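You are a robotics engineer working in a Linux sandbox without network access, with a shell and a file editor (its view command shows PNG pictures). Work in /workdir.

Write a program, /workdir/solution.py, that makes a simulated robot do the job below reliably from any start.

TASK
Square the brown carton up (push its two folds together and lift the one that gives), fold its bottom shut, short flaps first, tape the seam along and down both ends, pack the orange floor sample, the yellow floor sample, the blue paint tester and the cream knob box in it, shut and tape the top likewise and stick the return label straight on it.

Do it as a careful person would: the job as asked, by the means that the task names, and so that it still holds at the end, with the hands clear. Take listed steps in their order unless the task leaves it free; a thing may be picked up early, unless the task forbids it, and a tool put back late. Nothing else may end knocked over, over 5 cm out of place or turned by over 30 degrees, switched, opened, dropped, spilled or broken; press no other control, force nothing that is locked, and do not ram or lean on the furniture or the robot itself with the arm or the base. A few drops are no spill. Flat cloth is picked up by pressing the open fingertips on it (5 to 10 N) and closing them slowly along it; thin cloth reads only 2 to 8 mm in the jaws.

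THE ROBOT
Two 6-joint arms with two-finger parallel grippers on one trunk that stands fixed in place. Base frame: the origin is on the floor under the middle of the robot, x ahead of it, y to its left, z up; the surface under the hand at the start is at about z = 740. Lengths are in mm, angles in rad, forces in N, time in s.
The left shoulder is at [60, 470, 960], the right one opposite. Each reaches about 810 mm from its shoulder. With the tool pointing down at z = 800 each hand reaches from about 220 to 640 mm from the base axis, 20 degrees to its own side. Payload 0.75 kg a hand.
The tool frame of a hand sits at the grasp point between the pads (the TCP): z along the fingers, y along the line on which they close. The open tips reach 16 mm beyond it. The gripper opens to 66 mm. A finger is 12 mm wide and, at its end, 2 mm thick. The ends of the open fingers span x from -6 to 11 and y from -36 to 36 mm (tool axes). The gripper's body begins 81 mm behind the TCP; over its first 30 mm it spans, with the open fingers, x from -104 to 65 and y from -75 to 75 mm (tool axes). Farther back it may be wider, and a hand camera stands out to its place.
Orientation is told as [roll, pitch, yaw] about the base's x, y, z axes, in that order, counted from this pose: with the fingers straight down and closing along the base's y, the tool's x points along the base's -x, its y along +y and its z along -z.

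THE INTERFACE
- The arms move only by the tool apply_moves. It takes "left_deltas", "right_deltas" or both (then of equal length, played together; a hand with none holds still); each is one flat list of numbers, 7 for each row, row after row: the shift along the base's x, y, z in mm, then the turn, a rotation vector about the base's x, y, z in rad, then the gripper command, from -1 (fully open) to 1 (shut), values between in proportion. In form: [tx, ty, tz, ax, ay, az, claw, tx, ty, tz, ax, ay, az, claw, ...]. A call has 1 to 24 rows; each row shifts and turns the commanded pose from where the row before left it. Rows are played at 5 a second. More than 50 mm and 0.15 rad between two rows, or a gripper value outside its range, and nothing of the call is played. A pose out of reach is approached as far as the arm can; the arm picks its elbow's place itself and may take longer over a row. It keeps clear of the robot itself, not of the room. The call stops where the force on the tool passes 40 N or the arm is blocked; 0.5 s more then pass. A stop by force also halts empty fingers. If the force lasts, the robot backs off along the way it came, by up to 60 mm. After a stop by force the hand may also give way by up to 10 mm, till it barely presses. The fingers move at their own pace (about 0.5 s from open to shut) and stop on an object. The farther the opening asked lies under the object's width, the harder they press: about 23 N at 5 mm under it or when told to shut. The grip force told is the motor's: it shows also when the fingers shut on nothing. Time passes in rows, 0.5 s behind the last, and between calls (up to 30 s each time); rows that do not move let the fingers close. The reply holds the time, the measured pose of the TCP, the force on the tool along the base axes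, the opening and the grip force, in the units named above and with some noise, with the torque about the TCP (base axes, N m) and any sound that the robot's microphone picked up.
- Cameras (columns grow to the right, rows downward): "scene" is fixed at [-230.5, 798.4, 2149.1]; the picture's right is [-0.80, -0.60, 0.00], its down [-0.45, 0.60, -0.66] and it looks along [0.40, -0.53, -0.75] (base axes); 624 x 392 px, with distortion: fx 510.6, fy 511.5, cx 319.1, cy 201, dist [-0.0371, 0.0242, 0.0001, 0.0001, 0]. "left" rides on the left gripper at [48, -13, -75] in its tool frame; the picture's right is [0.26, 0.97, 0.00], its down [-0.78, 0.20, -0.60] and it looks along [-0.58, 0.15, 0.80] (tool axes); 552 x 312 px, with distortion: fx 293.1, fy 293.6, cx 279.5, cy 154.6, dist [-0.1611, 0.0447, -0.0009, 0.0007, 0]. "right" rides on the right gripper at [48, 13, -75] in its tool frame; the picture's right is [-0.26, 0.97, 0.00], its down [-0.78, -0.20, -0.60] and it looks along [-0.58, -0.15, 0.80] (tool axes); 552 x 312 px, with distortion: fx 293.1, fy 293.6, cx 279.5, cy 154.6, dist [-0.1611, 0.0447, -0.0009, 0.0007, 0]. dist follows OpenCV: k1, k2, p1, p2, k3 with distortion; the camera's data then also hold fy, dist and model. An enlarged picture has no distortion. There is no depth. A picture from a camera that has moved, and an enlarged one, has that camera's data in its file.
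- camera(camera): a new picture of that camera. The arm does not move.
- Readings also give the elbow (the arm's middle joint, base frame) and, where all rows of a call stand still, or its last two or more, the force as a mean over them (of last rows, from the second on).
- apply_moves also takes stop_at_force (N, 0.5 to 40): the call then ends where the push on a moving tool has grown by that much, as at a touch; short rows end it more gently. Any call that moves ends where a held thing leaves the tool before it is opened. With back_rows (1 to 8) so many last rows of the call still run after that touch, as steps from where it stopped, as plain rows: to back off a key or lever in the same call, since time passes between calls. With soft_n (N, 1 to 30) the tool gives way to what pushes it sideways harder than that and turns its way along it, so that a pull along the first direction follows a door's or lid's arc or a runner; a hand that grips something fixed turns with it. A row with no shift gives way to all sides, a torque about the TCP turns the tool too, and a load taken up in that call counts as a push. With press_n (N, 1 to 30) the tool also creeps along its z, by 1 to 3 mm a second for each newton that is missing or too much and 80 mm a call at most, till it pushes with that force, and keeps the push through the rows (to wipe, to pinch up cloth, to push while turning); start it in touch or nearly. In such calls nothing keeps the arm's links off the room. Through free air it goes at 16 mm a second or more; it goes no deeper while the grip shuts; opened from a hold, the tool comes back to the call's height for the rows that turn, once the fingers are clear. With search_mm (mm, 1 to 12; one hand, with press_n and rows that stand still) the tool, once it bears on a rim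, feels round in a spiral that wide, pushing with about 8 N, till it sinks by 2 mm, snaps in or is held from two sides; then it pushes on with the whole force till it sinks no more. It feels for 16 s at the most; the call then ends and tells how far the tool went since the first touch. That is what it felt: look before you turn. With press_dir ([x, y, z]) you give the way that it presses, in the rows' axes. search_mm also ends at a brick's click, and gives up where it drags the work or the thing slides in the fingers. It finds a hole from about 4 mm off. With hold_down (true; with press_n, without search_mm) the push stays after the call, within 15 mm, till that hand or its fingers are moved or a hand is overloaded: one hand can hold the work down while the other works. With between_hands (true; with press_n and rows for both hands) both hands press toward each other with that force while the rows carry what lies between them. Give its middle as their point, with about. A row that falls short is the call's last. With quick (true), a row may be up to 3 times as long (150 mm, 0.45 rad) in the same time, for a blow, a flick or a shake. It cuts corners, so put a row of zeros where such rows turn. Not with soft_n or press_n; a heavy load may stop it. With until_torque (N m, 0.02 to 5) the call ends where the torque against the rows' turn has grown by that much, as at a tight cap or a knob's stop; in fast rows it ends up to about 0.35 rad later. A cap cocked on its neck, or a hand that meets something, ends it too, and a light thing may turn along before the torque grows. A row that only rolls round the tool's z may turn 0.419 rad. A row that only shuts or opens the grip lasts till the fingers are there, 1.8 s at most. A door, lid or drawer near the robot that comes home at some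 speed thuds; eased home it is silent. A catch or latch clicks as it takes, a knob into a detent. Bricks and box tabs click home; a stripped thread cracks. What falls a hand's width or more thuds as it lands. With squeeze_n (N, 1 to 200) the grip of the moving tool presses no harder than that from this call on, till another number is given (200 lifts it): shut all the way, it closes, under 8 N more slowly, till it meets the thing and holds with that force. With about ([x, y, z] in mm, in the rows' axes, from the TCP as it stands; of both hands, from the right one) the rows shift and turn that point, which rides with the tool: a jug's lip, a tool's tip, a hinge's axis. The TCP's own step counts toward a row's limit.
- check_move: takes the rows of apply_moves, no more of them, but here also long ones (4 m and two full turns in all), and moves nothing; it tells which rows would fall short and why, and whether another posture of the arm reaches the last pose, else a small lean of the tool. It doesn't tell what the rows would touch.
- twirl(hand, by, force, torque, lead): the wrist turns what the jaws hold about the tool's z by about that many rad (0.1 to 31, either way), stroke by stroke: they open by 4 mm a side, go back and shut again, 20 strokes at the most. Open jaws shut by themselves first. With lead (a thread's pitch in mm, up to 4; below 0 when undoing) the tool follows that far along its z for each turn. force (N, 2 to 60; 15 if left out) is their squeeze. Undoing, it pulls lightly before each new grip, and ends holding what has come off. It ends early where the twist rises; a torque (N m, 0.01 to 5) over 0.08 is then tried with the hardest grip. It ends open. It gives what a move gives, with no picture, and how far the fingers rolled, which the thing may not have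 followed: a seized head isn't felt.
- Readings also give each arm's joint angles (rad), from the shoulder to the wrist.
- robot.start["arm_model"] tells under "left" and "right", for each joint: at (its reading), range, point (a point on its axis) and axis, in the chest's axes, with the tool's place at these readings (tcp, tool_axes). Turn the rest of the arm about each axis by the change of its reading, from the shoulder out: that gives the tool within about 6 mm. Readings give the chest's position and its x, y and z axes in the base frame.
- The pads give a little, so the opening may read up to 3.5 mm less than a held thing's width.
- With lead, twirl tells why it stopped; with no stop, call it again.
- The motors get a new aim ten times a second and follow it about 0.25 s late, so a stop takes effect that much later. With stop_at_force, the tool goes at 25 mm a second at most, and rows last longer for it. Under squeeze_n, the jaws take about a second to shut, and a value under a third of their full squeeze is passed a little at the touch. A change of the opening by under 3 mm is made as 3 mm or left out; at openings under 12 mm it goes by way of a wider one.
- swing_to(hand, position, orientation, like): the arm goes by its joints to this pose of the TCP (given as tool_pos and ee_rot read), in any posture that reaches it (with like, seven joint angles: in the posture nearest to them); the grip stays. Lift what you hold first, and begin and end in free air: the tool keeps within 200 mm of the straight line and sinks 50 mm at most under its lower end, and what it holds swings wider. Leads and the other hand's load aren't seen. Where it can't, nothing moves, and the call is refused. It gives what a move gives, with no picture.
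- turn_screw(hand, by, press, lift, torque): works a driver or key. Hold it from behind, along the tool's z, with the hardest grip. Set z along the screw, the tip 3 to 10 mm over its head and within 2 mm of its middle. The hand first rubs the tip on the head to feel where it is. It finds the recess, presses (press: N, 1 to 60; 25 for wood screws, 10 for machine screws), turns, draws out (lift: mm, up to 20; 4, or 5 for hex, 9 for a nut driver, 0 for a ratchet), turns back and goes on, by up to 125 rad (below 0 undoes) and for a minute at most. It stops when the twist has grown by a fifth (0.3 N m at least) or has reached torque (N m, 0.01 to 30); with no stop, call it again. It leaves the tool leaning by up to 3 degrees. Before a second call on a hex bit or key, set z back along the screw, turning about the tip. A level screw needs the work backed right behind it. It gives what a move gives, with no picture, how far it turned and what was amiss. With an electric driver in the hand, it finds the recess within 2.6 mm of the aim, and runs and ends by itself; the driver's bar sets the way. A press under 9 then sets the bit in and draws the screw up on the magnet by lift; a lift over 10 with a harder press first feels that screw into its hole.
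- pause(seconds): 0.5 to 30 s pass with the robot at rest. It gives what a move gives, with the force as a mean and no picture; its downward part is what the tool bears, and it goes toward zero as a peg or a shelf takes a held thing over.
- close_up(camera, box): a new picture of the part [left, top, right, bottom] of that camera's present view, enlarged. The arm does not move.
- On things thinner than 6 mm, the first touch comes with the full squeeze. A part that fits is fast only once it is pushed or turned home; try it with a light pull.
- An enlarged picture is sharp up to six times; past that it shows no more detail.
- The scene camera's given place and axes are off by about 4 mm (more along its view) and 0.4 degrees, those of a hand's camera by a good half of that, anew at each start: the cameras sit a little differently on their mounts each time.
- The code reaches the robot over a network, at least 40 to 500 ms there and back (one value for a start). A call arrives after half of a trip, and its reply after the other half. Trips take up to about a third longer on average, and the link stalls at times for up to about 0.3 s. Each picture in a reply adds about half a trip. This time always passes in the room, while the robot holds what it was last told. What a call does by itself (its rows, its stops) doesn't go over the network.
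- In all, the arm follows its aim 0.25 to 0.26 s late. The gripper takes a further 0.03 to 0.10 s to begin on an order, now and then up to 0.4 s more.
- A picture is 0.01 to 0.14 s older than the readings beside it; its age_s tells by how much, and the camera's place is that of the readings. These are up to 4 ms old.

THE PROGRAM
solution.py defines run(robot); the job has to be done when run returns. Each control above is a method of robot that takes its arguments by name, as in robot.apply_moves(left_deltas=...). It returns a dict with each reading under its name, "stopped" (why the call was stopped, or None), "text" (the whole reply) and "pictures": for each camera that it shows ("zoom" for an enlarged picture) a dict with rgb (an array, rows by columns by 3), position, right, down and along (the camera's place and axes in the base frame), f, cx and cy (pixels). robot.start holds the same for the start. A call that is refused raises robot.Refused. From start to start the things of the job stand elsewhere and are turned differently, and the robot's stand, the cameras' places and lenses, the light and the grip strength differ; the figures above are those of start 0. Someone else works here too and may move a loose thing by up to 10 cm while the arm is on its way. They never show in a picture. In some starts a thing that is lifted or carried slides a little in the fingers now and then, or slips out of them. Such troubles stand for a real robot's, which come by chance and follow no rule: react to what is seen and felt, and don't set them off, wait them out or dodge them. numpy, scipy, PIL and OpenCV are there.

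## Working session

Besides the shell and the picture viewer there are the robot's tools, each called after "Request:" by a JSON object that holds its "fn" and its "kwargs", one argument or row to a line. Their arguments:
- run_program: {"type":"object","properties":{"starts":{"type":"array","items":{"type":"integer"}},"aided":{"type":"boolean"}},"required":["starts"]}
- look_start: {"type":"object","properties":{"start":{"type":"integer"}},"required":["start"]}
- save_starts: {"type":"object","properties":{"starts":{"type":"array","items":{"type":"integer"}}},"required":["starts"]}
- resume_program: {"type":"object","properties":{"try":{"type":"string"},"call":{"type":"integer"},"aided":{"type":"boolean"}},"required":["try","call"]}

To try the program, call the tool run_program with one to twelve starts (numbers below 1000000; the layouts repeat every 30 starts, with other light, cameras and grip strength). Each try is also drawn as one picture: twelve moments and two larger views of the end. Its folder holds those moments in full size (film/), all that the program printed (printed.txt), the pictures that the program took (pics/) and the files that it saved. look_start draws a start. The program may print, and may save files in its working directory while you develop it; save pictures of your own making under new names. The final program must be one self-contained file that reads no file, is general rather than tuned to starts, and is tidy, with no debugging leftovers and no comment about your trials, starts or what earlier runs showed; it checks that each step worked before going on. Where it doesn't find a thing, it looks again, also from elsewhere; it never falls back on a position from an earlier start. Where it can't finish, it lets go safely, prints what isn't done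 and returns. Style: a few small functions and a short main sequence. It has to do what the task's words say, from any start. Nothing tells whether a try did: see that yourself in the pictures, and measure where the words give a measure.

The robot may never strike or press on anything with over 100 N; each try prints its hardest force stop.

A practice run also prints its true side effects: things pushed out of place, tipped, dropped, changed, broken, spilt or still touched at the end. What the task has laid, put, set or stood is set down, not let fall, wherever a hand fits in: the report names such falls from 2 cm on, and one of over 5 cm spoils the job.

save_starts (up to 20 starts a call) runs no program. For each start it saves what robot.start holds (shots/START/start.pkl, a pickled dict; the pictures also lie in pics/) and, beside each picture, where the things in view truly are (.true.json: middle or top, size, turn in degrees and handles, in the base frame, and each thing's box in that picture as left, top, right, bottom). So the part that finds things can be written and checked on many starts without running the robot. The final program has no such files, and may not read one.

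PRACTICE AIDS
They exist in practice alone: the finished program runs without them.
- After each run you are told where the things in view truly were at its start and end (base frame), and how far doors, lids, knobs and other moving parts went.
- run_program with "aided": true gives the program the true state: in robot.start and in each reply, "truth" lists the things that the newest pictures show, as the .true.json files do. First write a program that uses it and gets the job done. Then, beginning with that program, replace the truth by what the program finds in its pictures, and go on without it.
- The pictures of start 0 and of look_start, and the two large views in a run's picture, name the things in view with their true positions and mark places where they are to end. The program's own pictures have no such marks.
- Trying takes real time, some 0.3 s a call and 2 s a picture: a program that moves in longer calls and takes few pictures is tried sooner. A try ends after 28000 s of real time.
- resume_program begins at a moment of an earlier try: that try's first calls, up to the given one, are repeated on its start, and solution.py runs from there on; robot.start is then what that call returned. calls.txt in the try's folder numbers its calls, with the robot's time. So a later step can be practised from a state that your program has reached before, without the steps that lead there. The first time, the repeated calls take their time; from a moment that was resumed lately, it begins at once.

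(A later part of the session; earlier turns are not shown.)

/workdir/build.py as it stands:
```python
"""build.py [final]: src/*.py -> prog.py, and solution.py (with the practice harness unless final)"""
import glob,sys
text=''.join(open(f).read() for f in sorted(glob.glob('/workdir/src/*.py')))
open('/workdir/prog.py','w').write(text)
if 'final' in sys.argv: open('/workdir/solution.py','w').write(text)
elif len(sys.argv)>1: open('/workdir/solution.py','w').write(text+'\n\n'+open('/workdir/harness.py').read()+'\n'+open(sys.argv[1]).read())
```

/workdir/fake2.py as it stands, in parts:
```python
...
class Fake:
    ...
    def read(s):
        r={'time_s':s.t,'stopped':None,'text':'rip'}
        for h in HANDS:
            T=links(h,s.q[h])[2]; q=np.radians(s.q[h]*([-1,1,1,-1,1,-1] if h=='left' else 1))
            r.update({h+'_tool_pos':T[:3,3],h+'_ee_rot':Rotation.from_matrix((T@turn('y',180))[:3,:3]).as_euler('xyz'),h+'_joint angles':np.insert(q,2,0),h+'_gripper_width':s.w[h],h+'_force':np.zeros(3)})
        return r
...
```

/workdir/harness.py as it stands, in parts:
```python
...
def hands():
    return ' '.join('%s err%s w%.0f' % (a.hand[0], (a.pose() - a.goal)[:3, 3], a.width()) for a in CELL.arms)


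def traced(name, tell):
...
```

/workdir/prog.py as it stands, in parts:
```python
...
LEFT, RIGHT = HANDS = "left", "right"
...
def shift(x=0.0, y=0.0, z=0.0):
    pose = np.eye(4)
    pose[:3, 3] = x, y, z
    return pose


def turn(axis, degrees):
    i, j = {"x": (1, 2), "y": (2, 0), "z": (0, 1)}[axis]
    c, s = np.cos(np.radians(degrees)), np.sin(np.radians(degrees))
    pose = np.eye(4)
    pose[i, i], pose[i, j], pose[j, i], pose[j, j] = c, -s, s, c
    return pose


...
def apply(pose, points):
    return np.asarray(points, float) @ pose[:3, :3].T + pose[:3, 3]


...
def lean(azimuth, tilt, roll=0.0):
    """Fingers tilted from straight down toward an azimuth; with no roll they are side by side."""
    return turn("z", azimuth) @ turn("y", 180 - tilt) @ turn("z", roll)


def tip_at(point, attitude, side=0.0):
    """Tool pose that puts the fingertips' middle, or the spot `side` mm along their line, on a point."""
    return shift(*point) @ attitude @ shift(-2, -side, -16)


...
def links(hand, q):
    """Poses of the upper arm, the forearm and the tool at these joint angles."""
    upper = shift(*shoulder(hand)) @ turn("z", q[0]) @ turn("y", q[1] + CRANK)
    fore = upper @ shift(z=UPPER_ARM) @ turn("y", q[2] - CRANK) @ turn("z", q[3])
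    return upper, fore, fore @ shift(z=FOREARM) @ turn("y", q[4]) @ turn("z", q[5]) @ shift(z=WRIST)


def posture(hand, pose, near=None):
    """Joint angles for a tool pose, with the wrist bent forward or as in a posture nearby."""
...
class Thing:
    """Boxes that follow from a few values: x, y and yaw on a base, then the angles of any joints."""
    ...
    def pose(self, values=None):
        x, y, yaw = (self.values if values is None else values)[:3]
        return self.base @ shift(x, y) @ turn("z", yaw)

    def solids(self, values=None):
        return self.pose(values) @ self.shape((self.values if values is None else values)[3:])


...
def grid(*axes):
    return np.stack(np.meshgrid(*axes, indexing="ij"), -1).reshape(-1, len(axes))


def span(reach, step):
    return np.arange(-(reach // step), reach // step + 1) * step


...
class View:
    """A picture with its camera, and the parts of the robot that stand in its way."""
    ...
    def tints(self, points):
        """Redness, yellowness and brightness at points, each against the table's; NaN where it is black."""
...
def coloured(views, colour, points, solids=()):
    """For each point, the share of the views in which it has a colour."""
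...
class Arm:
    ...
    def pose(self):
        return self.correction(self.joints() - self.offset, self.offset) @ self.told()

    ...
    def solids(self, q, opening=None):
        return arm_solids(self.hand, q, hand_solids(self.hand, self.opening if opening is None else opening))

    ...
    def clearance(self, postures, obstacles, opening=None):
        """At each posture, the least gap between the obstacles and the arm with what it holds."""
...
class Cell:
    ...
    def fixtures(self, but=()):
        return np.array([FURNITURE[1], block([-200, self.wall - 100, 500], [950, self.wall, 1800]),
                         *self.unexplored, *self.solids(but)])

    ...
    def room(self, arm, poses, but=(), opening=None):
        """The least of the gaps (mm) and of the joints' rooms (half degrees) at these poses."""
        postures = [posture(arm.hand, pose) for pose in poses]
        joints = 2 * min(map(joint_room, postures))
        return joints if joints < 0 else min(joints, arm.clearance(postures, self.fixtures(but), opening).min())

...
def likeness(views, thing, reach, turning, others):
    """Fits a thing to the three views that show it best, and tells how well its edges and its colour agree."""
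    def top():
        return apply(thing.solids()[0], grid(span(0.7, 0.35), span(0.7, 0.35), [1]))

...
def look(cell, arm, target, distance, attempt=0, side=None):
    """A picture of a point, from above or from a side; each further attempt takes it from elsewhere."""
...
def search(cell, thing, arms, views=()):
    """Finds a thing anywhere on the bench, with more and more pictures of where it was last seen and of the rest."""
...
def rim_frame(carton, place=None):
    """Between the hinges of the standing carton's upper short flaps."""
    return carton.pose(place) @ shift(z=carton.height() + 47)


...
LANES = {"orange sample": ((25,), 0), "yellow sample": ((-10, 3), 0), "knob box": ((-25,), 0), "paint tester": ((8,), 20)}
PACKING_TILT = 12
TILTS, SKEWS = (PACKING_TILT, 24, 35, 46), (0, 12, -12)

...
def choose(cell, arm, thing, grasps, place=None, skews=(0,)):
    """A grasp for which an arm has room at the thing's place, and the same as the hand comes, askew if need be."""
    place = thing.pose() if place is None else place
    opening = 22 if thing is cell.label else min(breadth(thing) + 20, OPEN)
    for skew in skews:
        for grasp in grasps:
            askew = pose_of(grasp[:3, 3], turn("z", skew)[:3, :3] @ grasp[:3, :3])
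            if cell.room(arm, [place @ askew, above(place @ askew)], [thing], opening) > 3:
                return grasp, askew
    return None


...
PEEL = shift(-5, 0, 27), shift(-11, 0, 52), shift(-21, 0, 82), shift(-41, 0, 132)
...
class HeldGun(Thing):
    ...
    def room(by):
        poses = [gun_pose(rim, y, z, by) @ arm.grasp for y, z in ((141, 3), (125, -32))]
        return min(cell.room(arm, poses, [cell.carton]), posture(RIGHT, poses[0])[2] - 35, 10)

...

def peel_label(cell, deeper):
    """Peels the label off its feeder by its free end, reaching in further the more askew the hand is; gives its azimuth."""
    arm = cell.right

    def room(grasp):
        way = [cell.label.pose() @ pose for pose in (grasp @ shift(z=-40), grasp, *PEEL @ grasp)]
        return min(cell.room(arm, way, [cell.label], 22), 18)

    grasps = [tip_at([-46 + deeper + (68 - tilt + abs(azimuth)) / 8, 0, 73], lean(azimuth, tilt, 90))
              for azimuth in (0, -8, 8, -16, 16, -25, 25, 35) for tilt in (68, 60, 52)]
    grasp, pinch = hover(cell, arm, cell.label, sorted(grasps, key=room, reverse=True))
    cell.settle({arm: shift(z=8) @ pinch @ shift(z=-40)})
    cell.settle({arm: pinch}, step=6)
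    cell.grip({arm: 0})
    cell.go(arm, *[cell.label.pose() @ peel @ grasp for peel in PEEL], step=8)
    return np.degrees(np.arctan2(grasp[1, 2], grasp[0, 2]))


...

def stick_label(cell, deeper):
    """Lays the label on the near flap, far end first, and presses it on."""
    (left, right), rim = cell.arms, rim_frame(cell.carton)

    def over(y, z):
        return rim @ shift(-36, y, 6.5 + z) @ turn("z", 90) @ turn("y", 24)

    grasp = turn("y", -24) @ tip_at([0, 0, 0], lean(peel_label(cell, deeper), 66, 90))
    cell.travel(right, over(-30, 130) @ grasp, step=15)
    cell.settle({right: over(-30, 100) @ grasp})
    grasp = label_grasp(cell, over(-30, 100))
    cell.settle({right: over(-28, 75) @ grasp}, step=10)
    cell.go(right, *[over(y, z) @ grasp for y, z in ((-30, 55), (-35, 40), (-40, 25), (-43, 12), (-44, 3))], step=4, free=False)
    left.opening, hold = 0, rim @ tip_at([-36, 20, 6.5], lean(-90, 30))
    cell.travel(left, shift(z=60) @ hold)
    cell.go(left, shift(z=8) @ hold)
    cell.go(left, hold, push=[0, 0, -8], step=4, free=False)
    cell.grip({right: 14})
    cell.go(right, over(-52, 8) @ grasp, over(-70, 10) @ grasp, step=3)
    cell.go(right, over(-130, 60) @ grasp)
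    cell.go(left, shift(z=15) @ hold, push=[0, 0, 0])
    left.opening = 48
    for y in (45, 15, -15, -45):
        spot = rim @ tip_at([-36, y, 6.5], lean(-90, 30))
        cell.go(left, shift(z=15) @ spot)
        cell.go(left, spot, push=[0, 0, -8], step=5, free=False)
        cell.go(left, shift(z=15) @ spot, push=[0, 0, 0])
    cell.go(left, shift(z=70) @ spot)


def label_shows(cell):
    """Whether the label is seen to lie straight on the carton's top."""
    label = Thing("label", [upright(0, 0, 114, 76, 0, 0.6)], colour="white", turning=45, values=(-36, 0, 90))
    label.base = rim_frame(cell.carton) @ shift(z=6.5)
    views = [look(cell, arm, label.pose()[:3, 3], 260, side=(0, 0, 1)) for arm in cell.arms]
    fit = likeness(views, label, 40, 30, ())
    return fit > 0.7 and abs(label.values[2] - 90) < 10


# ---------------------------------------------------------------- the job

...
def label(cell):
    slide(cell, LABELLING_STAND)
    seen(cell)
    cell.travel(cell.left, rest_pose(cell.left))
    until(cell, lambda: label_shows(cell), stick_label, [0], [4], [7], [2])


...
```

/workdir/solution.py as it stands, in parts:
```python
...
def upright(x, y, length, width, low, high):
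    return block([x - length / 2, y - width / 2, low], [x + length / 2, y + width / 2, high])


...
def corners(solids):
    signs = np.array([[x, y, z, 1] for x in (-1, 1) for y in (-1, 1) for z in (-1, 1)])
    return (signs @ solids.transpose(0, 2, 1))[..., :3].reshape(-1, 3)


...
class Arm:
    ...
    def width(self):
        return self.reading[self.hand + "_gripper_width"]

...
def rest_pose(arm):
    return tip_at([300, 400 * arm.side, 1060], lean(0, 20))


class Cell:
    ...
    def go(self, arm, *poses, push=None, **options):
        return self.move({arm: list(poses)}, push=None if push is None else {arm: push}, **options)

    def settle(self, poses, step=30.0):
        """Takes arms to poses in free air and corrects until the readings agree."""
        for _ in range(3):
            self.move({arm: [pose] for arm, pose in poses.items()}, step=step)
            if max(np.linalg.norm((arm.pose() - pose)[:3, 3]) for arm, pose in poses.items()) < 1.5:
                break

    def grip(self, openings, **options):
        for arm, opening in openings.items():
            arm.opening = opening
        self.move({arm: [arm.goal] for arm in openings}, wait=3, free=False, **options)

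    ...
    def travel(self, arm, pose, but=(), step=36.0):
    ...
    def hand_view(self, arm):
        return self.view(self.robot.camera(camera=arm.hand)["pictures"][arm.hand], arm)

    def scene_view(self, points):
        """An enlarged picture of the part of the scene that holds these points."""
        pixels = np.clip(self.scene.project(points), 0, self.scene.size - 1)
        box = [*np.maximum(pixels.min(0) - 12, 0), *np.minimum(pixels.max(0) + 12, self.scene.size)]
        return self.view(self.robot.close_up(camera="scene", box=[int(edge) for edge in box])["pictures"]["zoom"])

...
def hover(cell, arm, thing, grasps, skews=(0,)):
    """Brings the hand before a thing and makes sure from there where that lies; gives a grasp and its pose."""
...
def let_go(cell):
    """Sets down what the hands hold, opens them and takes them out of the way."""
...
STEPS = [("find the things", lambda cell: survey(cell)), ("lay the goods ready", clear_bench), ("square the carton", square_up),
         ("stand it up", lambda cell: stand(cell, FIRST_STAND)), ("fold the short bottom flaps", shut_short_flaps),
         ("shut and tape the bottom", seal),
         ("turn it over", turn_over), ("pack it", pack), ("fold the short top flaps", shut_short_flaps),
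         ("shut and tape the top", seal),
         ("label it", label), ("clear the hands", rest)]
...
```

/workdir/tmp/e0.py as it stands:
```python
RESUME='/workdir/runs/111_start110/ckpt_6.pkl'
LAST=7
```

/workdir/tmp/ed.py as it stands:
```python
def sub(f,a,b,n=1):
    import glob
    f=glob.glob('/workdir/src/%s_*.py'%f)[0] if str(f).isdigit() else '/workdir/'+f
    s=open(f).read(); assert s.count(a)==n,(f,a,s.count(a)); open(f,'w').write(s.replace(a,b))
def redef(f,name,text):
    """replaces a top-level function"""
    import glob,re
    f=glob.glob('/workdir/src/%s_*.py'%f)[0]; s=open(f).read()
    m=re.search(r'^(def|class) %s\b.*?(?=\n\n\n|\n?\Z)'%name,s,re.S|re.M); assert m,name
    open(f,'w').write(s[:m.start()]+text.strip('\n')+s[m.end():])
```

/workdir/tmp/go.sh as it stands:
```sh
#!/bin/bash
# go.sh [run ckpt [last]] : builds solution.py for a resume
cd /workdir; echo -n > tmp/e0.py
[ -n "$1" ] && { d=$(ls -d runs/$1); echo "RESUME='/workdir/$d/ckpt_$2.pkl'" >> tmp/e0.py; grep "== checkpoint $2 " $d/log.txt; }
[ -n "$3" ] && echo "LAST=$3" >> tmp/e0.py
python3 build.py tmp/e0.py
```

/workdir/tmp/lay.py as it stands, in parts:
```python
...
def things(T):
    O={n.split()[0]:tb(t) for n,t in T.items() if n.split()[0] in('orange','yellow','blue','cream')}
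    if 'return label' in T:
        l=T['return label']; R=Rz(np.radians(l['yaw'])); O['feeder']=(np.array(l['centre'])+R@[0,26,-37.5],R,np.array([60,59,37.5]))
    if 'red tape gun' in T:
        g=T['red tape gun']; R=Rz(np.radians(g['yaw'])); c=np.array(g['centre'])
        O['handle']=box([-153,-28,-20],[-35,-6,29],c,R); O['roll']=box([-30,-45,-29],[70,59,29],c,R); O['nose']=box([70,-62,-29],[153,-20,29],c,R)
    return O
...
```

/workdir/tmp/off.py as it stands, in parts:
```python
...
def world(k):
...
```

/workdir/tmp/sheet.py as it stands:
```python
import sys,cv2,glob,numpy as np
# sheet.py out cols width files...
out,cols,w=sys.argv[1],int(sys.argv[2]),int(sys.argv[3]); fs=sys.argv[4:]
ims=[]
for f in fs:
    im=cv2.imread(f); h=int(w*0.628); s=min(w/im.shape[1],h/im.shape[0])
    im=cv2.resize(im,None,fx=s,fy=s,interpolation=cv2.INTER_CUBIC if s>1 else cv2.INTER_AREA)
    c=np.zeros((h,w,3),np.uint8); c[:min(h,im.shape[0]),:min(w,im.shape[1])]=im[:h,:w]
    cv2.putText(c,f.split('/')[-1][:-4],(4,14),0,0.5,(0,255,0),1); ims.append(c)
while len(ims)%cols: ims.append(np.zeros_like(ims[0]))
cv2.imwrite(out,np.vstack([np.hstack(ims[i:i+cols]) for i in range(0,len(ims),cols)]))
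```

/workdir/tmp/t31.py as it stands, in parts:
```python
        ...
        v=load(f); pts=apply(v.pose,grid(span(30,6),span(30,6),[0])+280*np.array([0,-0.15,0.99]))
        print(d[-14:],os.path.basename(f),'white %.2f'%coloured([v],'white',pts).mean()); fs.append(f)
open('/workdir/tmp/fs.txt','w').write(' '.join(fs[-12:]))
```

View /workdir/tmp/a.png

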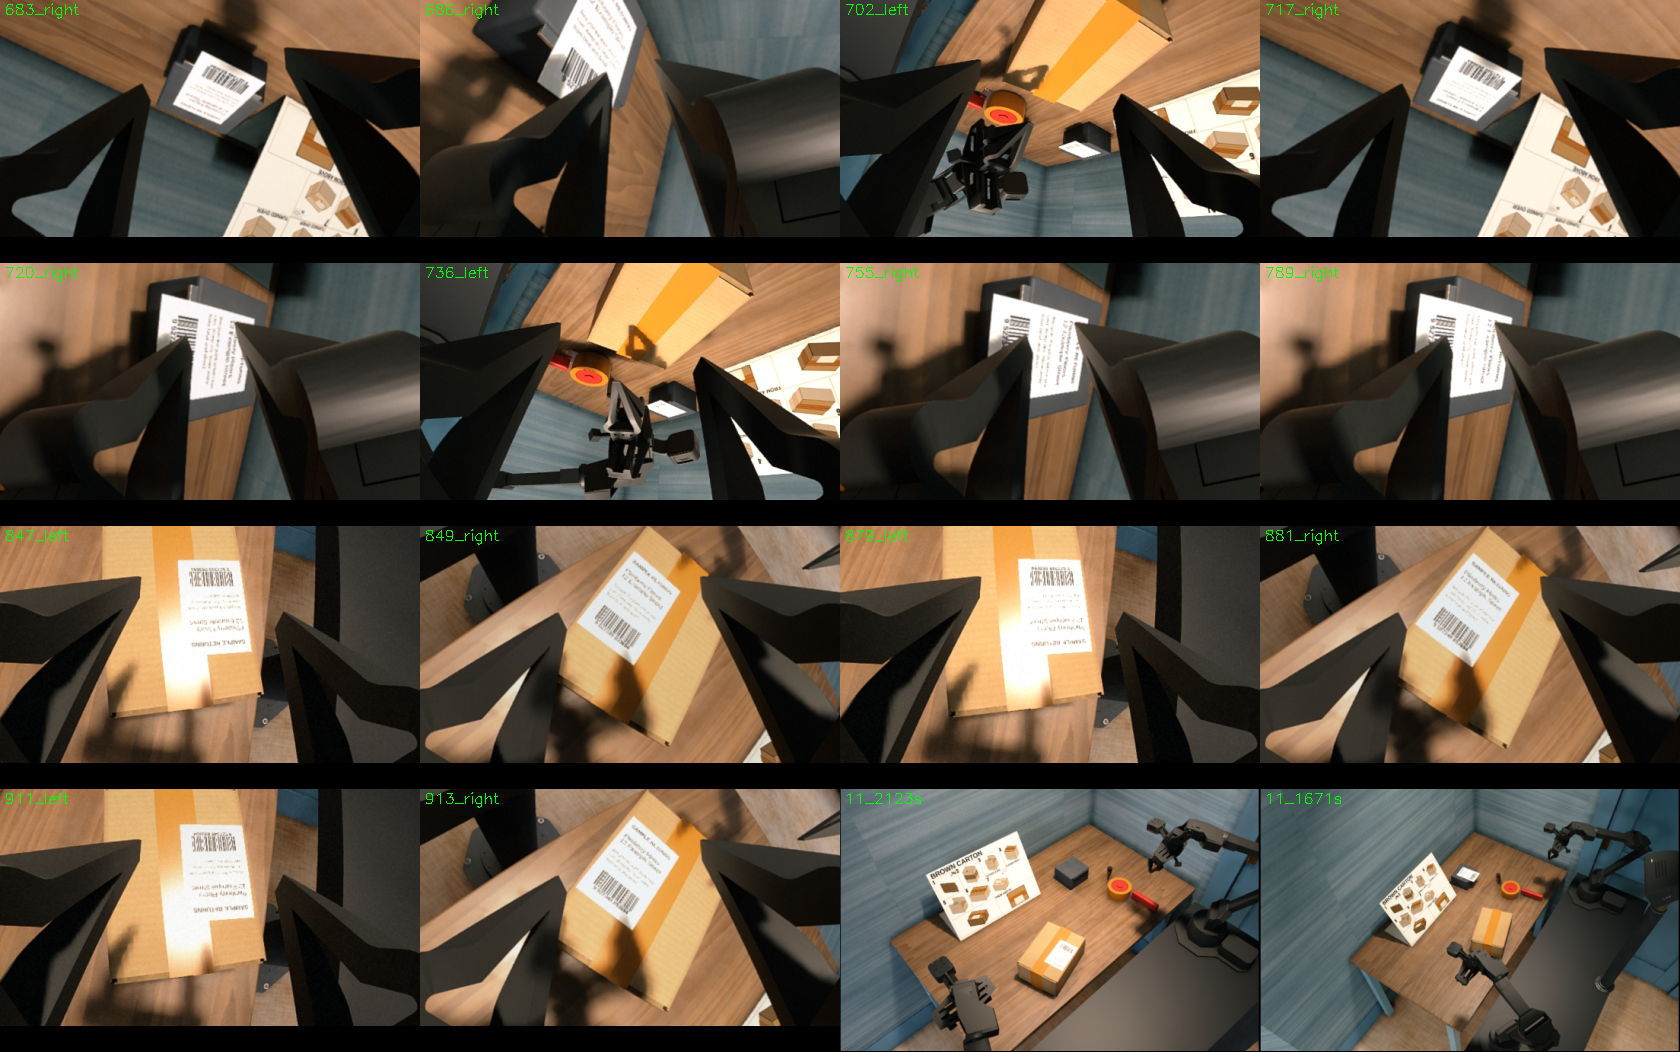

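```bash
cd /workdir; cat > tmp/t34.py <<'EOF'
import sys,glob,json,os,re
sys.path.insert(0,'/workdir')
from prog import *
np.set_printoptions(precision=2,suppress=True,linewidth=200)
out=[]
for d in sorted(glob.glob('/workdir/runs/*/trace.txt')):
    L=[l for l in open(d) if 'peel_label' in l and 'grip' in l]
    if not L: continue
    log=open(d.replace('trace','log')).read()
    m=re.findall(r'is_there label fit \S+ \[([^\]]*)\]',log)
    if not m: continue
    lab=np.array(m[0].split(),float)
    for l in L:
        q=np.array(re.search(r'q\[([^\]]*)\]',l)[1].split(),float); z=links(RIGHT,q)[2][:3,2]
        out.append((round(np.degrees(np.arctan2(z[1],z[0]))-lab[2]),round(np.degrees(np.arccos(-z[2]))),d.split('/')[3],lab.tolist(),re.search(r' w\S+',l)[0],re.findall(r'label_shows (\w+)',log),round(q[4])))
for o in sorted(out):
    if abs(o[0])>10 or o[1]<64 or o[5]!=['True']: print(*o)
print(len(out))
def load(f):
    d=json.load(open(f[:-4]+'.json')); d['rgb']=cv2.imread(f)[...,::-1]; return View(d)
for f in ('116_start2018/pics/847_left','116_start2018/pics/849_right','112_start2003/pics/728_left','112_start2003/pics/730_right','112_start2006/pics/853_left','112_start2006/pics/855_right'):
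    v=load('/workdir/runs/'+f+'.png'); pts=apply(v.pose,grid(span(24,6),span(24,6),[0])+260*np.array([0,-0.15,0.99]))
    print(f,'white %.2f'%coloured([v],'white',pts).mean(),np.nanmedian(v.tints(pts),1))
EOF
timeout 100 python3 tmp/t34.py
cat > tmp/t35.py <<'EOF'
from off import *
r,cell=world(4); cell.carton.values=np.r_[400,10,15,90,90,90,90,90]; cell.carton.pitch=90; cell.carton.sealed=True; cell.things=cell.things[:3]
for lab,gun in (((718,-260,4),(393,-351,8)),((686,-262,8),(440,-330,5))):
    cell.label.values[:]=lab; cell.gun.values[:]=gun
    for mode in (0,1):
        print(lab,'mode',mode)
        for tilt in (76,68,60,52,44):
            s='%d:'%tilt
            for az in (-25,-16,-8,0,8,16,25,35):
                g=tip_at([-46,0,73],lean(az,tilt,90) if mode==0 else turn('y',90-tilt)@lean(az,90,90))
                way=[cell.label.pose()@p for p in (g@shift(z=-40),g,*PEEL@g)]
                s+=' %4.0f'%cell.room(cell.right,way,[cell.label],22)
            print(s)
EOF
cd tmp; timeout 100 python3 t35.py
```

```text
-25 68 107_start64 [717.0, -260.0, 4.0]  w3.8 ['True'] 49
-25 69 107_start79 [681.0, -251.0, -5.0]  w3.2 ['True'] 61
-17 69 107_start68 [662.0, -386.0, 1.0]  w0.3 ['True'] 46
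-17 69 107_start69 [642.0, -230.0, 11.0]  w0.2 ['True'] 46
-8 61 111_start91 [658.0, -295.0, 0.0]  w0.2 ['True'] 35
9 53 107_start81 [685.0, -283.0, 23.0]  w3.0 ['True'] 18
16 67 111_start95 [616.0, -175.0, -13.0]  w3.6 ['True'] 44
16 69 107_start65 [615.0, -174.0, -13.0]  w0.0 ['True'] 44
21
116_start2018/pics/847_left white 0.77 [-0.31 -0.37  0.59]
116_start2018/pics/849_right white 0.77 [-0.33 -0.41  0.65]
112_start2003/pics/728_left white 0.77 [-0.27 -0.37  0.61]
112_start2003/pics/730_right white 0.75 [-0.29 -0.4   0.66]
112_start2006/pics/853_left white 0.09 [-0.04 -0.04  0.15]
112_start2006/pics/855_right white 0.00 [-0.05 -0.05  0.2 ]
(718, -260, 4) mode 0
76:   14   20   25   28    4  -21   21   25
68:   19   27   31   34   11  -19   21   24
60:   -8   -7   -7   -3   11  -12   16   36
52:  -26  -25  -22  -23  -25   -5   14   35
44:  -13   -2   12   30   18   14   24   37
(718, -260, 4) mode 1
76:   12   20   25   28    3  -18   23   23
68:    4   17   31   34    7  -10   21   23
60:  -26  -20  -14   -3    9    4   27   27
52:  -22  -25  -23  -23   -1    4   28   33
44:   11   12   18   30   13   14   33   32
(686, -262, 8) mode 0
76:   12  -10  -16  -15  -12   -4   -9   -1
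68:   14    1    1    1   -9    1   -4   -3
60:    4    6   11   17   -3    8    5   12
52:  -24  -20  -26  -17   -0    3   21   21
44:  -23  -13    1   18    6    9   23   38
(686, -262, 8) mode 1
76:    7  -11  -15  -15  -13   -2  -10   -7
68:   10    2    1    1  -12    0    2   -5
60:  -14   -7    2   17  -12   15    4   -5
52:  -23  -24  -19  -17  -11   12   11   -1
44:   -2   -0    7   18    3   16   24   11
```

```bash
cd /workdir; cp -r src tmp/src116; grep "checkpoint 10\|is_there label" runs/107_start64/log.txt | cut -c1-120; tmp/go.sh 107_start64 10 11; cat >> solution.py <<'EOF'
def trial(cell, tag, attitude, x):
    arm = cell.right
    grasp, pinch = hover(cell, arm, cell.label, [tip_at([x, 0, 73], attitude)])
    cell.settle({arm: shift(z=8) @ pinch @ shift(z=-40)}); cell.settle({arm: pinch}, step=6)
    def pic(n):
        cv2.imwrite('%s_%s_r.jpg' % (tag, n), cell.hand_view(arm).rgb[:, :, ::-1])
        cv2.imwrite('%s_%s_s.jpg' % (tag, n), cell.scene_view(corners(cell.label.pose() @ np.array([upright(-40, 0, 110, 110, 50, 130)]))).rgb[:, :, ::-1])
        log(tag, n, hands(), '%.1f' % arm.width(), cell.reply['right_force'], {k: SPY.T['return label'].get(k) for k in ('centre', 'tilt')})
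    pic(0); cell.grip({arm: 0}); pic(1)
    for n, peel in enumerate(PEEL):
        cell.go(arm, cell.label.pose() @ peel @ grasp, step=8)
        if n in (0, 3): pic(2 + n)
    return SPY.T['return label']['centre'][2] > 830
def tests(cell):
    cell.travel(cell.left, rest_pose(cell.left))
    for tag, attitude, x in (('a', lean(35, 52, 90), -40), ('b', turn('y', 38) @ lean(35, 90, 90), -42), ('c', turn('y', 22) @ lean(-25, 90, 90), -44)):
        try:
            if trial(cell, tag, attitude, x): return
        except Trouble as e: log(tag, e)
        let_go(cell)
STEPS[10] = ('tests', tests)
EOF
```

```text
591/1235 == checkpoint 10 after shut and tape the top 
609/1272 is_there label fit 0.95 [ 717. -260.    4.] miss [-1. -0. -0.]
612/1284 is_there label fit 0.81 [ 718. -259.    4.] miss [ 0.  1. -0.]
591/1235 == checkpoint 10 after shut and tape the top 
```

Request:
{"fn": "resume_program", "kwargs": {
  "try": "107_start64",
  "call": 591,
  "aided": true
}}

```text
start 64: the program ran to its end; ended at 1300 s after 42 calls; force stops 1, the hardest at 43 N; side effects: return label is still touched; picture: runs/117_start64/film.png
truly, at the start (base frame, mm): brown carton middle [430.0, 92.0, 742.0], turned -79.0 degrees; orange floor sample middle [364.0, 264.0, 750.0], turned 164.0 degrees; brown carton inside top [386.0, 84.0, 823.0], turned -79.0 degrees; yellow floor sample middle [512.0, 346.0, 750.0], turned 107.0 degrees; blue paint tester middle [651.0, 128.0, 760.0], turned -68.0 degrees; cream knob box middle [634.0, 258.0, 759.0], turned -137.0 degrees; return label middle [718.0, -260.0, 815.0], turned -86.0 degrees; brown carton left top flap middle [511.0, 137.0, 748.0], turned to 0.0 degrees (shut 90.0, open 0.0); brown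 carton left wall middle [425.0, 121.0, 748.0], turned to 2.0 degrees (shut 90.0, open 0.0); brown carton back bottom flap middle [370.0, -82.0, 751.0], turned to 0.0 degrees (shut 90.0, open 0.0); brown carton front top flap middle [520.0, 109.0, 742.0], turned to 0.0 degrees (shut 90.0, open 0.0); brown carton left bottom flap middle [339.0, 105.0, 748.0], turned to 0.0 degrees (shut 90.0, open 0.0); brown carton front bottom flap middle [340.0, 75.0, 742.0], turned to 0.0 degrees (shut 90.0, open 0.0); brown carton back wall middle [460.0, -65.0, 751.0], turned to 178.0 degrees (shut 90.0, open 0.0); brown carton back top flap middle [549.0, -49.0, 751.0], turned to 0.0 degrees (shut 90.0, open 0.0); red tape gun middle [431.0, -336.0, 769.0], turned 8.0 degrees
truly, at the end (base frame, mm): brown carton middle [452.0, -29.0, 792.0], turned -49.0 degrees; yellow floor sample middle [391.0, -75.0, 757.0], turned 131.0 degrees; cream knob box middle [346.0, -111.0, 766.0], turned 127.0 degrees; return label middle [665.0, -264.0, 914.0], turned -87.0 degrees; label feeder middle [745.0, -257.0, 777.0], turned -86.0 degrees; red tape gun middle [431.0, -335.0, 769.0], turned 9.0 degrees; brown carton front top flap middle [421.0, -56.0, 843.0], turned to 90.4 degrees (shut 90.0, open 0.0); brown carton back top flap middle [355.0, -105.0, 843.0], turned to 90.2 degrees (shut 90.0, open 0.0); brown carton left top flap middle [341.0, -27.0, 838.0], turned to 92.0 degrees (shut 90.0, open 0.0); carton leaflet middle [817.0, 72.0, 873.0], turned -90.0 degrees; brown carton left wall middle [315.0, 4.0, 792.0], turned to 91.8 degrees (shut 90.0, open 0.0)
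truly, parts that move: brown carton left top flap turns from 90 (shut) to 0 (open) degrees: 0 at the start, -12.7 to 162.8 on the way, 92 at the end; brown carton left wall turns from 90 (shut) to 0 (open) degrees: 2 at the start, 2 to 135 on the way, 91.8 at the end; brown carton back bottom flap turns from 90 (shut) to 0 (open) degrees: 0 at the start, -81.7 to 90.5 on the way, 90 at the end; brown carton front top flap turns from 90 (shut) to 0 (open) degrees: 0 at the start, -1.2 to 90.4 on the way, 90.4 at the end; brown carton left bottom flap turns from 90 (shut) to 0 (open) degrees: 0 at the start, -12.6 to 167.1 on the way, 89.8 at the end; brown carton front bottom flap turns from 90 (shut) to 0 (open) degrees: 0 at the start, -0.1 to 90.4 on the way, 90.1 at the end; brown carton back wall turns from 90 (shut) to 0 (open) degrees: 178 at the start, 45 to 178 on the way, 88.2 at the end; brown carton back top flap turns from 90 (shut) to 0 (open) degrees: 0 at the start, -4.8 to 90.4 on the way, 90.2 at the end
done
```

```bash
cd /workdir; d=$(ls -d runs/117_*); cut -c1-200 $d/log.txt; python3 tmp/sheet.py tmp/a.png 4 420 $d/[abc]_*_r.jpg $d/[abc]_*_s.jpg
```

```text
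594/1243 is_there label fit 0.96 [ 716. -260.    4.] miss [-2. -0. -0.]
597/1250 is_there label fit 0.91 [ 718. -259.    4.] miss [0. 1. 0.]
601/1256 !! stopped in row 8 (right hand): the force on the tool passed its limit at 43 N (the readings are from after the stop); the commanded pose is now the me ['settle:682', 'play:660']
601/1256 a a move was stopped (stopped in row 8 (right hand): the force on the tool passed its limit at 43 N (the readings are from after the stop); the commanded pose is now the measured one)
610/1270 let_go
612/1275 is_there label fit 0.96 [ 717. -260.    4.] miss [-1. -0. -0.]
615/1284 is_there label fit 0.90 [ 720. -259.    4.] miss [2. 1. 0.]
621/1290 b 0 l err[1. 1. 2.] w66 r err[-0. -0.  0.] w22 22.4 [-6.7, -1.8, 2.8] {'centre': [718.0, -260.0, 815.0], 'tilt': 0}
624/1291 b 1 l err[1. 1. 3.] w66 r err[3. 3. 7.] w4 3.5 [-9.3, -3.7, 10.5] {'centre': [723.0, -259.0, 822.0], 'tilt': 0}
627/1293 b 2 l err[1. 1. 3.] w66 r err[-1.  1. -8.] w0 0.3 [8.8, 1.7, -5.1] {'centre': [714.0, -260.0, 828.0], 'tilt': 3}
632/1298 b 5 l err[0. 2. 3.] w66 r err[1. 1. 2.] w0 0.3 [7.1, 1.3, -4.0] {'centre': [665.0, -264.0, 914.0], 'tilt': 49}
633/1300 == checkpoint 11 after tests 
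```

View /workdir/tmp/a.png

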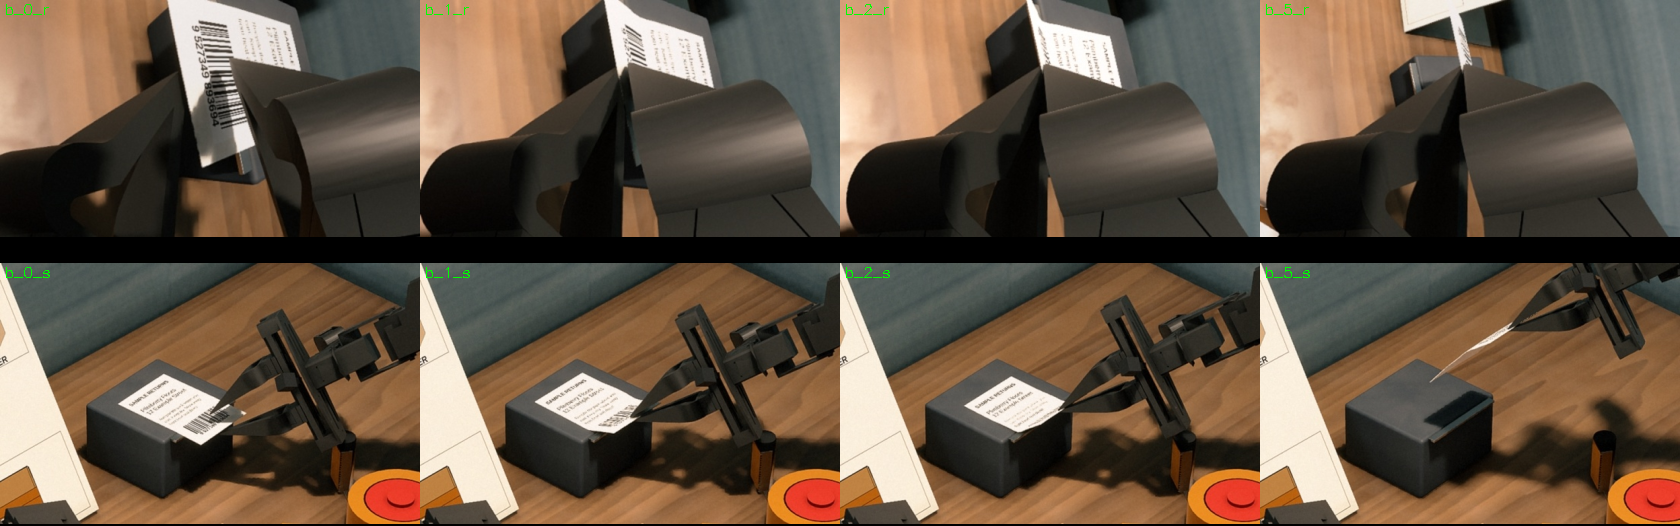

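```bash
cd /workdir/tmp; python3 - <<'EOF'
from ed import *
redef(8,'peel_label','''def peel_label(cell, height):
    """Peels the label off its feeder, the pads flat to its free end at a height; gives the hand's azimuth to it."""
    arm = cell.right

    def room(grasp):
        way = [cell.label.pose() @ pose for pose in (grasp @ shift(z=-40), grasp, *PEEL @ grasp)]
        return min(cell.room(arm, way, [cell.label], LABEL_OPENING), 18)

    grasps = [tip_at([-46 + abs(azimuth) / 8, 0, height], turn("y", slope) @ lean(azimuth, 90, 90))
              for azimuth in (0, -8, 8, -16, 16, -25, 25, 35) for slope in (22, 30, 38)]
    grasp, pinch = hover(cell, arm, cell.label, sorted(grasps, key=room, reverse=True))
    cell.settle({arm: shift(z=8) @ pinch @ shift(z=-40)})
    cell.settle({arm: pinch}, step=6)
    cell.grip({arm: 0})
    cell.go(arm, *[cell.label.pose() @ peel @ grasp for peel in PEEL], step=8)
    return np.degrees(np.arcsin(grasp[1, 2]))
''')
sub(8,'def stick_label(cell, deeper):','def stick_label(cell, height):')
sub(8,'grasp = turn("y", -24) @ tip_at([0, 0, 0], lean(peel_label(cell, deeper), 66, 90))','grasp = tip_at([0, 0, 0], lean(peel_label(cell, height), 90, 90))')
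sub(9,'stick_label, [0], [4], [7], [2])','stick_label, [73], [68], [78], [71])')
sub(7,'opening = 22 if thing is cell.label','opening = LABEL_OPENING if thing is cell.label',2)
sub(7,'PACKING_TILT = 12\n','PACKING_TILT, LABEL_OPENING = 12, 30\n')
redef(8,'label_shows','''def label_shows(cell):
    """Whether a hand's camera shows the label lying straight on the carton's top."""
    for arm in reversed(cell.arms):
        label = Thing("label", [upright(0, 0, 114, 76, 0, 0.6)], colour="white", turning=45, values=(-36, 0, 90))
        label.base = rim_frame(cell.carton) @ shift(z=6.5)
        view = look(cell, arm, label.pose()[:3, 3], 260, side=(0, 0, 1))
        if likeness([view], label, 40, 30, ()) > 0.7 and abs(label.values[2] - 90) < 10:
            return True
    return False
''')
EOF
cd ..; python3 build.py; cat > tmp/t36.py <<'EOF'
import sys,glob,json,os,re
sys.path.insert(0,'/workdir')
from prog import *
np.set_printoptions(precision=0,suppress=True,linewidth=200)
def load(f):
    d=json.load(open(f[:-4]+'.json')); d['rgb']=cv2.imread(f)[...,::-1]; return View(d)
for d in sorted(glob.glob('/workdir/runs/112_*')+glob.glob('/workdir/runs/116_*')):
    if '2004' in d: continue
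    p=sorted(glob.glob(d+'/pics/*.png'),key=lambda f:int(os.path.basename(f).split('_')[0])); s=d[-4:]
    for f in p[-2:]:
        v=load(f); t=apply(v.pose,260*np.array([0,-0.15,0.99]))
        label=Thing("label",[upright(0,0,114,76,0,0.6)],colour="white",turning=45,values=(0,0,90)); label.base=shift(*t)@turn('z',17)
        s+='  %.2f %s'%(likeness([v],label,40,30,()),label.values)
    print(s)
EOF
cat > tmp/t37.py <<'EOF'
from off import *
r,cell=world(4); cell.carton.values=np.r_[400,10,15,90,90,90,90,90]; cell.carton.pitch=90; cell.carton.sealed=True; cell.things=cell.things[:3]
cell.gun.values[:]=467,-321,8; rim=rim_frame(cell.carton)
over=lambda y,z: rim @ shift(-36, y, 6.5 + z) @ turn("z", 90) @ turn("y", 24)
for az in (-25,-16,0,16,25,35):
    s=str(az)
    for g in (turn("y", -24) @ tip_at([0, 0, 0], lean(az, 66, 90)),tip_at([0,0,0],lean(az,90,90))):
        way=[over(y,z)@g for y,z in ((-30,130),(-30,100),(-30,55),(-44,3),(-52,8),(-70,10),(-130,60))]; qs=[posture(RIGHT,P) for P in way]
        s+=' | j%.0f fix%.0f carton%s'%(min(map(joint_room,qs)),cell.right.clearance(qs,cell.fixtures([cell.carton]),14).min(),cell.right.clearance(qs,cell.carton.solids(),1)[3:6].round())
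    print(s)
EOF
cd tmp; timeout 100 python3 t36.py & timeout 100 python3 t37.py; wait; cd ..; tmp/go.sh 107_start64 10 11; cat >> solution.py <<'EOF'
traced('peel_label', lambda r, cell, *a: (r, hands()))
EOF
```

```text
-25 | j31 fix81 carton[-1.  4.  6.] | j31 fix80 carton[-1.  2.  4.]
-16 | j31 fix79 carton[-1.  4.  6.] | j31 fix80 carton[-1.  3.  5.]
0 | j25 fix81 carton[-1.  4.  6.] | j25 fix81 carton[-1.  4.  6.]
16 | j18 fix86 carton[-1.  4.  6.] | j16 fix85 carton[-1.  3.  5.]
25 | j12 fix92 carton[-1.  4.  6.] | j10 fix89 carton[-1.  2.  4.]
35 | j5 fix96 carton[-1.  4.  6.] | j1 fix92 carton[-1. -1.  2.]
2001  0.95 [-3.  3. 90.]  0.98 [ 0.  6. 95.]
2002  0.79 [ 2. -4. 91.]  0.98 [ 6.  2. 90.]
2003  0.65 [ 5. -5. 87.]  0.98 [-0.  1. 91.]
2005  0.77 [ 2. -7. 90.]  0.98 [-4.  6. 88.]
2006  0.00 [-20.  40.  87.]  0.00 [-23.  38.  94.]
2007  0.64 [ 3.  3. 84.]  0.90 [-1.  9. 86.]
2008  0.84 [ 5. -9. 88.]  0.97 [-3. -5. 85.]
2009  0.81 [-4. -6. 87.]  0.97 [-4.  4. 90.]
2010  0.43 [ 2.  4. 90.]  0.52 [ 9. 13. 90.]
2011  0.81 [ 3. -9. 91.]  0.97 [-0. -0. 87.]
2012  0.77 [-0.  3. 92.]  0.79 [-3.  7. 88.]
2013  0.65 [ 5.  1. 92.]  0.60 [ 2.  3. 91.]
2014  0.00 [-19.  20.  87.]  0.00 [-20.  12.  92.]
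2015  0.70 [-3. -1. 95.]  0.98 [ 0.  0. 94.]
2016  0.81 [ 5. -7. 89.]  0.76 [ 4. 10. 90.]
2017  0.82 [ 4. -6. 90.]  0.83 [-3.  5. 90.]
2018  0.58 [-5. -7. 90.]  0.81 [-2.  2. 83.]
2019  0.69 [ 4. -8. 85.]  0.98 [-2.  6. 86.]
2020  0.81 [ 0. -6. 91.]  0.73 [-3.  6. 85.]
2021  0.96 [-6. -6. 90.]  0.90 [-1. -0. 89.]
2022  0.78 [ 0. -1. 90.]  0.98 [ 2.  6. 88.]
2023  0.69 [ 4. -3. 90.]  0.78 [-3. -3. 88.]
2024  0.82 [ 2. -4. 90.]  0.98 [ 3. -2. 89.]
591/1235 == checkpoint 10 after shut and tape the top 
```

Request:
{"fn": "resume_program", "kwargs": {
  "try": "107_start64",
  "call": 591,
  "aided": true
}}

```text
start 64: the program ran to its end; ended at 1364 s after 70 calls; force stops 0; side effects: none; picture: runs/118_start64/film.png
truly, at the start (base frame, mm): brown carton middle [430.0, 92.0, 742.0], turned -79.0 degrees; orange floor sample middle [364.0, 264.0, 750.0], turned 164.0 degrees; brown carton inside top [386.0, 84.0, 823.0], turned -79.0 degrees; yellow floor sample middle [512.0, 346.0, 750.0], turned 107.0 degrees; blue paint tester middle [651.0, 128.0, 760.0], turned -68.0 degrees; cream knob box middle [634.0, 258.0, 759.0], turned -137.0 degrees; return label middle [718.0, -260.0, 815.0], turned -86.0 degrees; brown carton left top flap middle [511.0, 137.0, 748.0], turned to 0.0 degrees (shut 90.0, open 0.0); brown carton left wall middle [425.0, 121.0, 748.0], turned to 2.0 degrees (shut 90.0, open 0.0); brown carton back bottom flap middle [370.0, -82.0, 751.0], turned to 0.0 degrees (shut 90.0, open 0.0); brown carton front top flap middle [520.0, 109.0, 742.0], turned to 0.0 degrees (shut 90.0, open 0.0); brown carton left bottom flap middle [339.0, 105.0, 748.0], turned to 0.0 degrees (shut 90.0, open 0.0); brown carton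 front bottom flap middle [340.0, 75.0, 742.0], turned to 0.0 degrees (shut 90.0, open 0.0); brown carton back wall middle [460.0, -65.0, 751.0], turned to 178.0 degrees (shut 90.0, open 0.0); brown carton back top flap middle [549.0, -49.0, 751.0], turned to 0.0 degrees (shut 90.0, open 0.0); red tape gun middle [431.0, -336.0, 769.0], turned 8.0 degrees
truly, at the end (base frame, mm): brown carton middle [476.0, 27.0, 792.0], turned -73.0 degrees; return label middle [362.0, -2.0, 845.0], turned 16.0 degrees; red tape gun middle [431.0, -335.0, 769.0], turned 9.0 degrees; brown carton left wall middle [364.0, 112.0, 792.0], turned to 91.8 degrees (shut 90.0, open 0.0); brown carton left top flap middle [375.0, 73.0, 838.0], turned to 92.0 degrees (shut 90.0, open 0.0); brown carton right top flap middle [419.0, -63.0, 836.0], turned to 94.3 degrees (shut 90.0, open 0.0); brown carton right wall middle [430.0, -102.0, 792.0], turned to 91.8 degrees (shut 90.0, open 0.0)
truly, parts that move: brown carton left top flap turns from 90 (shut) to 0 (open) degrees: 0 at the start, 0 to 92 on the way, 92 at the end; brown carton left wall turns from 90 (shut) to 0 (open) degrees: 2 at the start, 2 to 91.8 on the way, 91.8 at the end; brown carton back bottom flap turns from 90 (shut) to 0 (open) degrees: 0 at the start, 0 to 0 on the way, 0 at the end; brown carton front top flap turns from 90 (shut) to 0 (open) degrees: 0 at the start, 0 to 90.4 on the way, 90.4 at the end; brown carton left bottom flap turns from 90 (shut) to 0 (open) degrees: 0 at the start, 0 to 0 on the way, 0 at the end; brown carton front bottom flap turns from 90 (shut) to 0 (open) degrees: 0 at the start, 0 to 0 on the way, 0 at the end; brown carton back wall turns from 90 (shut) to 0 (open) degrees: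 178 at the start, 88.2 to 178 on the way, 88.2 at the end; brown carton back top flap turns from 90 (shut) to 0 (open) degrees: 0 at the start, 0 to 90.3 on the way, 90.3 at the end
STOP in label it there is nowhere to look from
```

```bash
cd /workdir; d=$(ls -d runs/118_*); cut -c1-260 $d/log.txt; grep peel_label $d/trace.txt | cut -c1-130
```

```text
602/1256 slide   l err[1. 1. 1.] w0 r err[-0.  1. -6.] w0 | [477.  28. 792.] -73.0/90 bbf:90 btf:90 fbf:90 ftf:90 lbf:90 ltf:92 lw:92 rbf:90 rtf:94
606/1265 watch_carton fit 0.86 [398.   6.  17.  89.  90.  97.  90.  95.] | [477.  28. 792.] -73.0/90 bbf:90 btf:90 fbf:90 ftf:90 lbf:90 ltf:92 lw:92 rbf:90 rtf:94
609/1272 is_there label fit 0.94 [ 716. -260.    4.] miss [-2. -0. -0.]
612/1281 is_there label fit 0.93 [ 720. -259.    4.] miss [2. 1. 0.]
620/1294 peel_label 25.0 l err[-1.  2.  5.] w66 r err[ 3.  1. -3.] w0
627/1308 label_grasp fit 0.97 [ 1.  3. -1. 16.] 15.0 39
652/1345 stick_label   l err[ 1. -3. -0.] w48 r err[0. 1. 4.] w14 | [476.  27. 792.] -73.0/90 bbf:90 btf:90 fbf:90 ftf:90 lbf:90 ltf:92 lw:92 rbf:90 rtf:94
652/1345 label_shows TROUBLE there is nowhere to look from
652/1345 STOP in label it Trouble('there is nowhere to look from') 
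661/1364 let_go
613 ['peel_label:1691', 'settle:682'] r err[-1. -3.  2.] w29.7 F[1. 1. 3.] q[ 11.  36.  96. 106.  20. -13.] | [477.  28. 792.] -73
614 ['peel_label:1691', 'settle:682'] r err[-1.  2. -3.] w29.7 F[-5. -1.  3.] q[ 11.  37.  96. 108.  21. -15.] | [477.  28. 792.] 
615 ['peel_label:1691', 'settle:682'] r err[-0.  1. -2.] w29.7 F[-2. -0. -2.] q[ 11.  37.  96. 106.  20. -12.] | [477.  28. 792.] 
616 ['peel_label:1692', 'settle:682'] r err[ 0. -1.  1.] w29.7 F[-6. -3.  3.] q[ 12.  45.  87. 107.  19. -13.] | [477.  28. 792.] 
617 ['peel_label:1692', 'settle:682'] r err[ 2. -0.  1.] w29.7 F[-3. -2.  3.] q[ 12.  45.  86. 106.  19. -11.] | [477.  28. 792.] 
618 ['peel_label:1692', 'settle:682'] r err[-1. -0. -3.] w29.7 F[ 4.  1. -2.] q[ 12.  45.  87. 106.  19. -11.] | [477.  28. 792.] 
619 ['peel_label:1693', 'grip:689'] r err[ 2.  2. 13.] w1.1 F[ 1. -1.  4.] q[ 13.  44.  87. 107.  19. -13.] | [477.  28. 792.] -73
620 ['stick_label:1716', 'peel_label:1694'] r err[ 3.  1. -3.] w0.0 F[ 7.  1. -3.] q[13. 25. 94. 70. 19. 27.] | [477.  28. 792.] -
```

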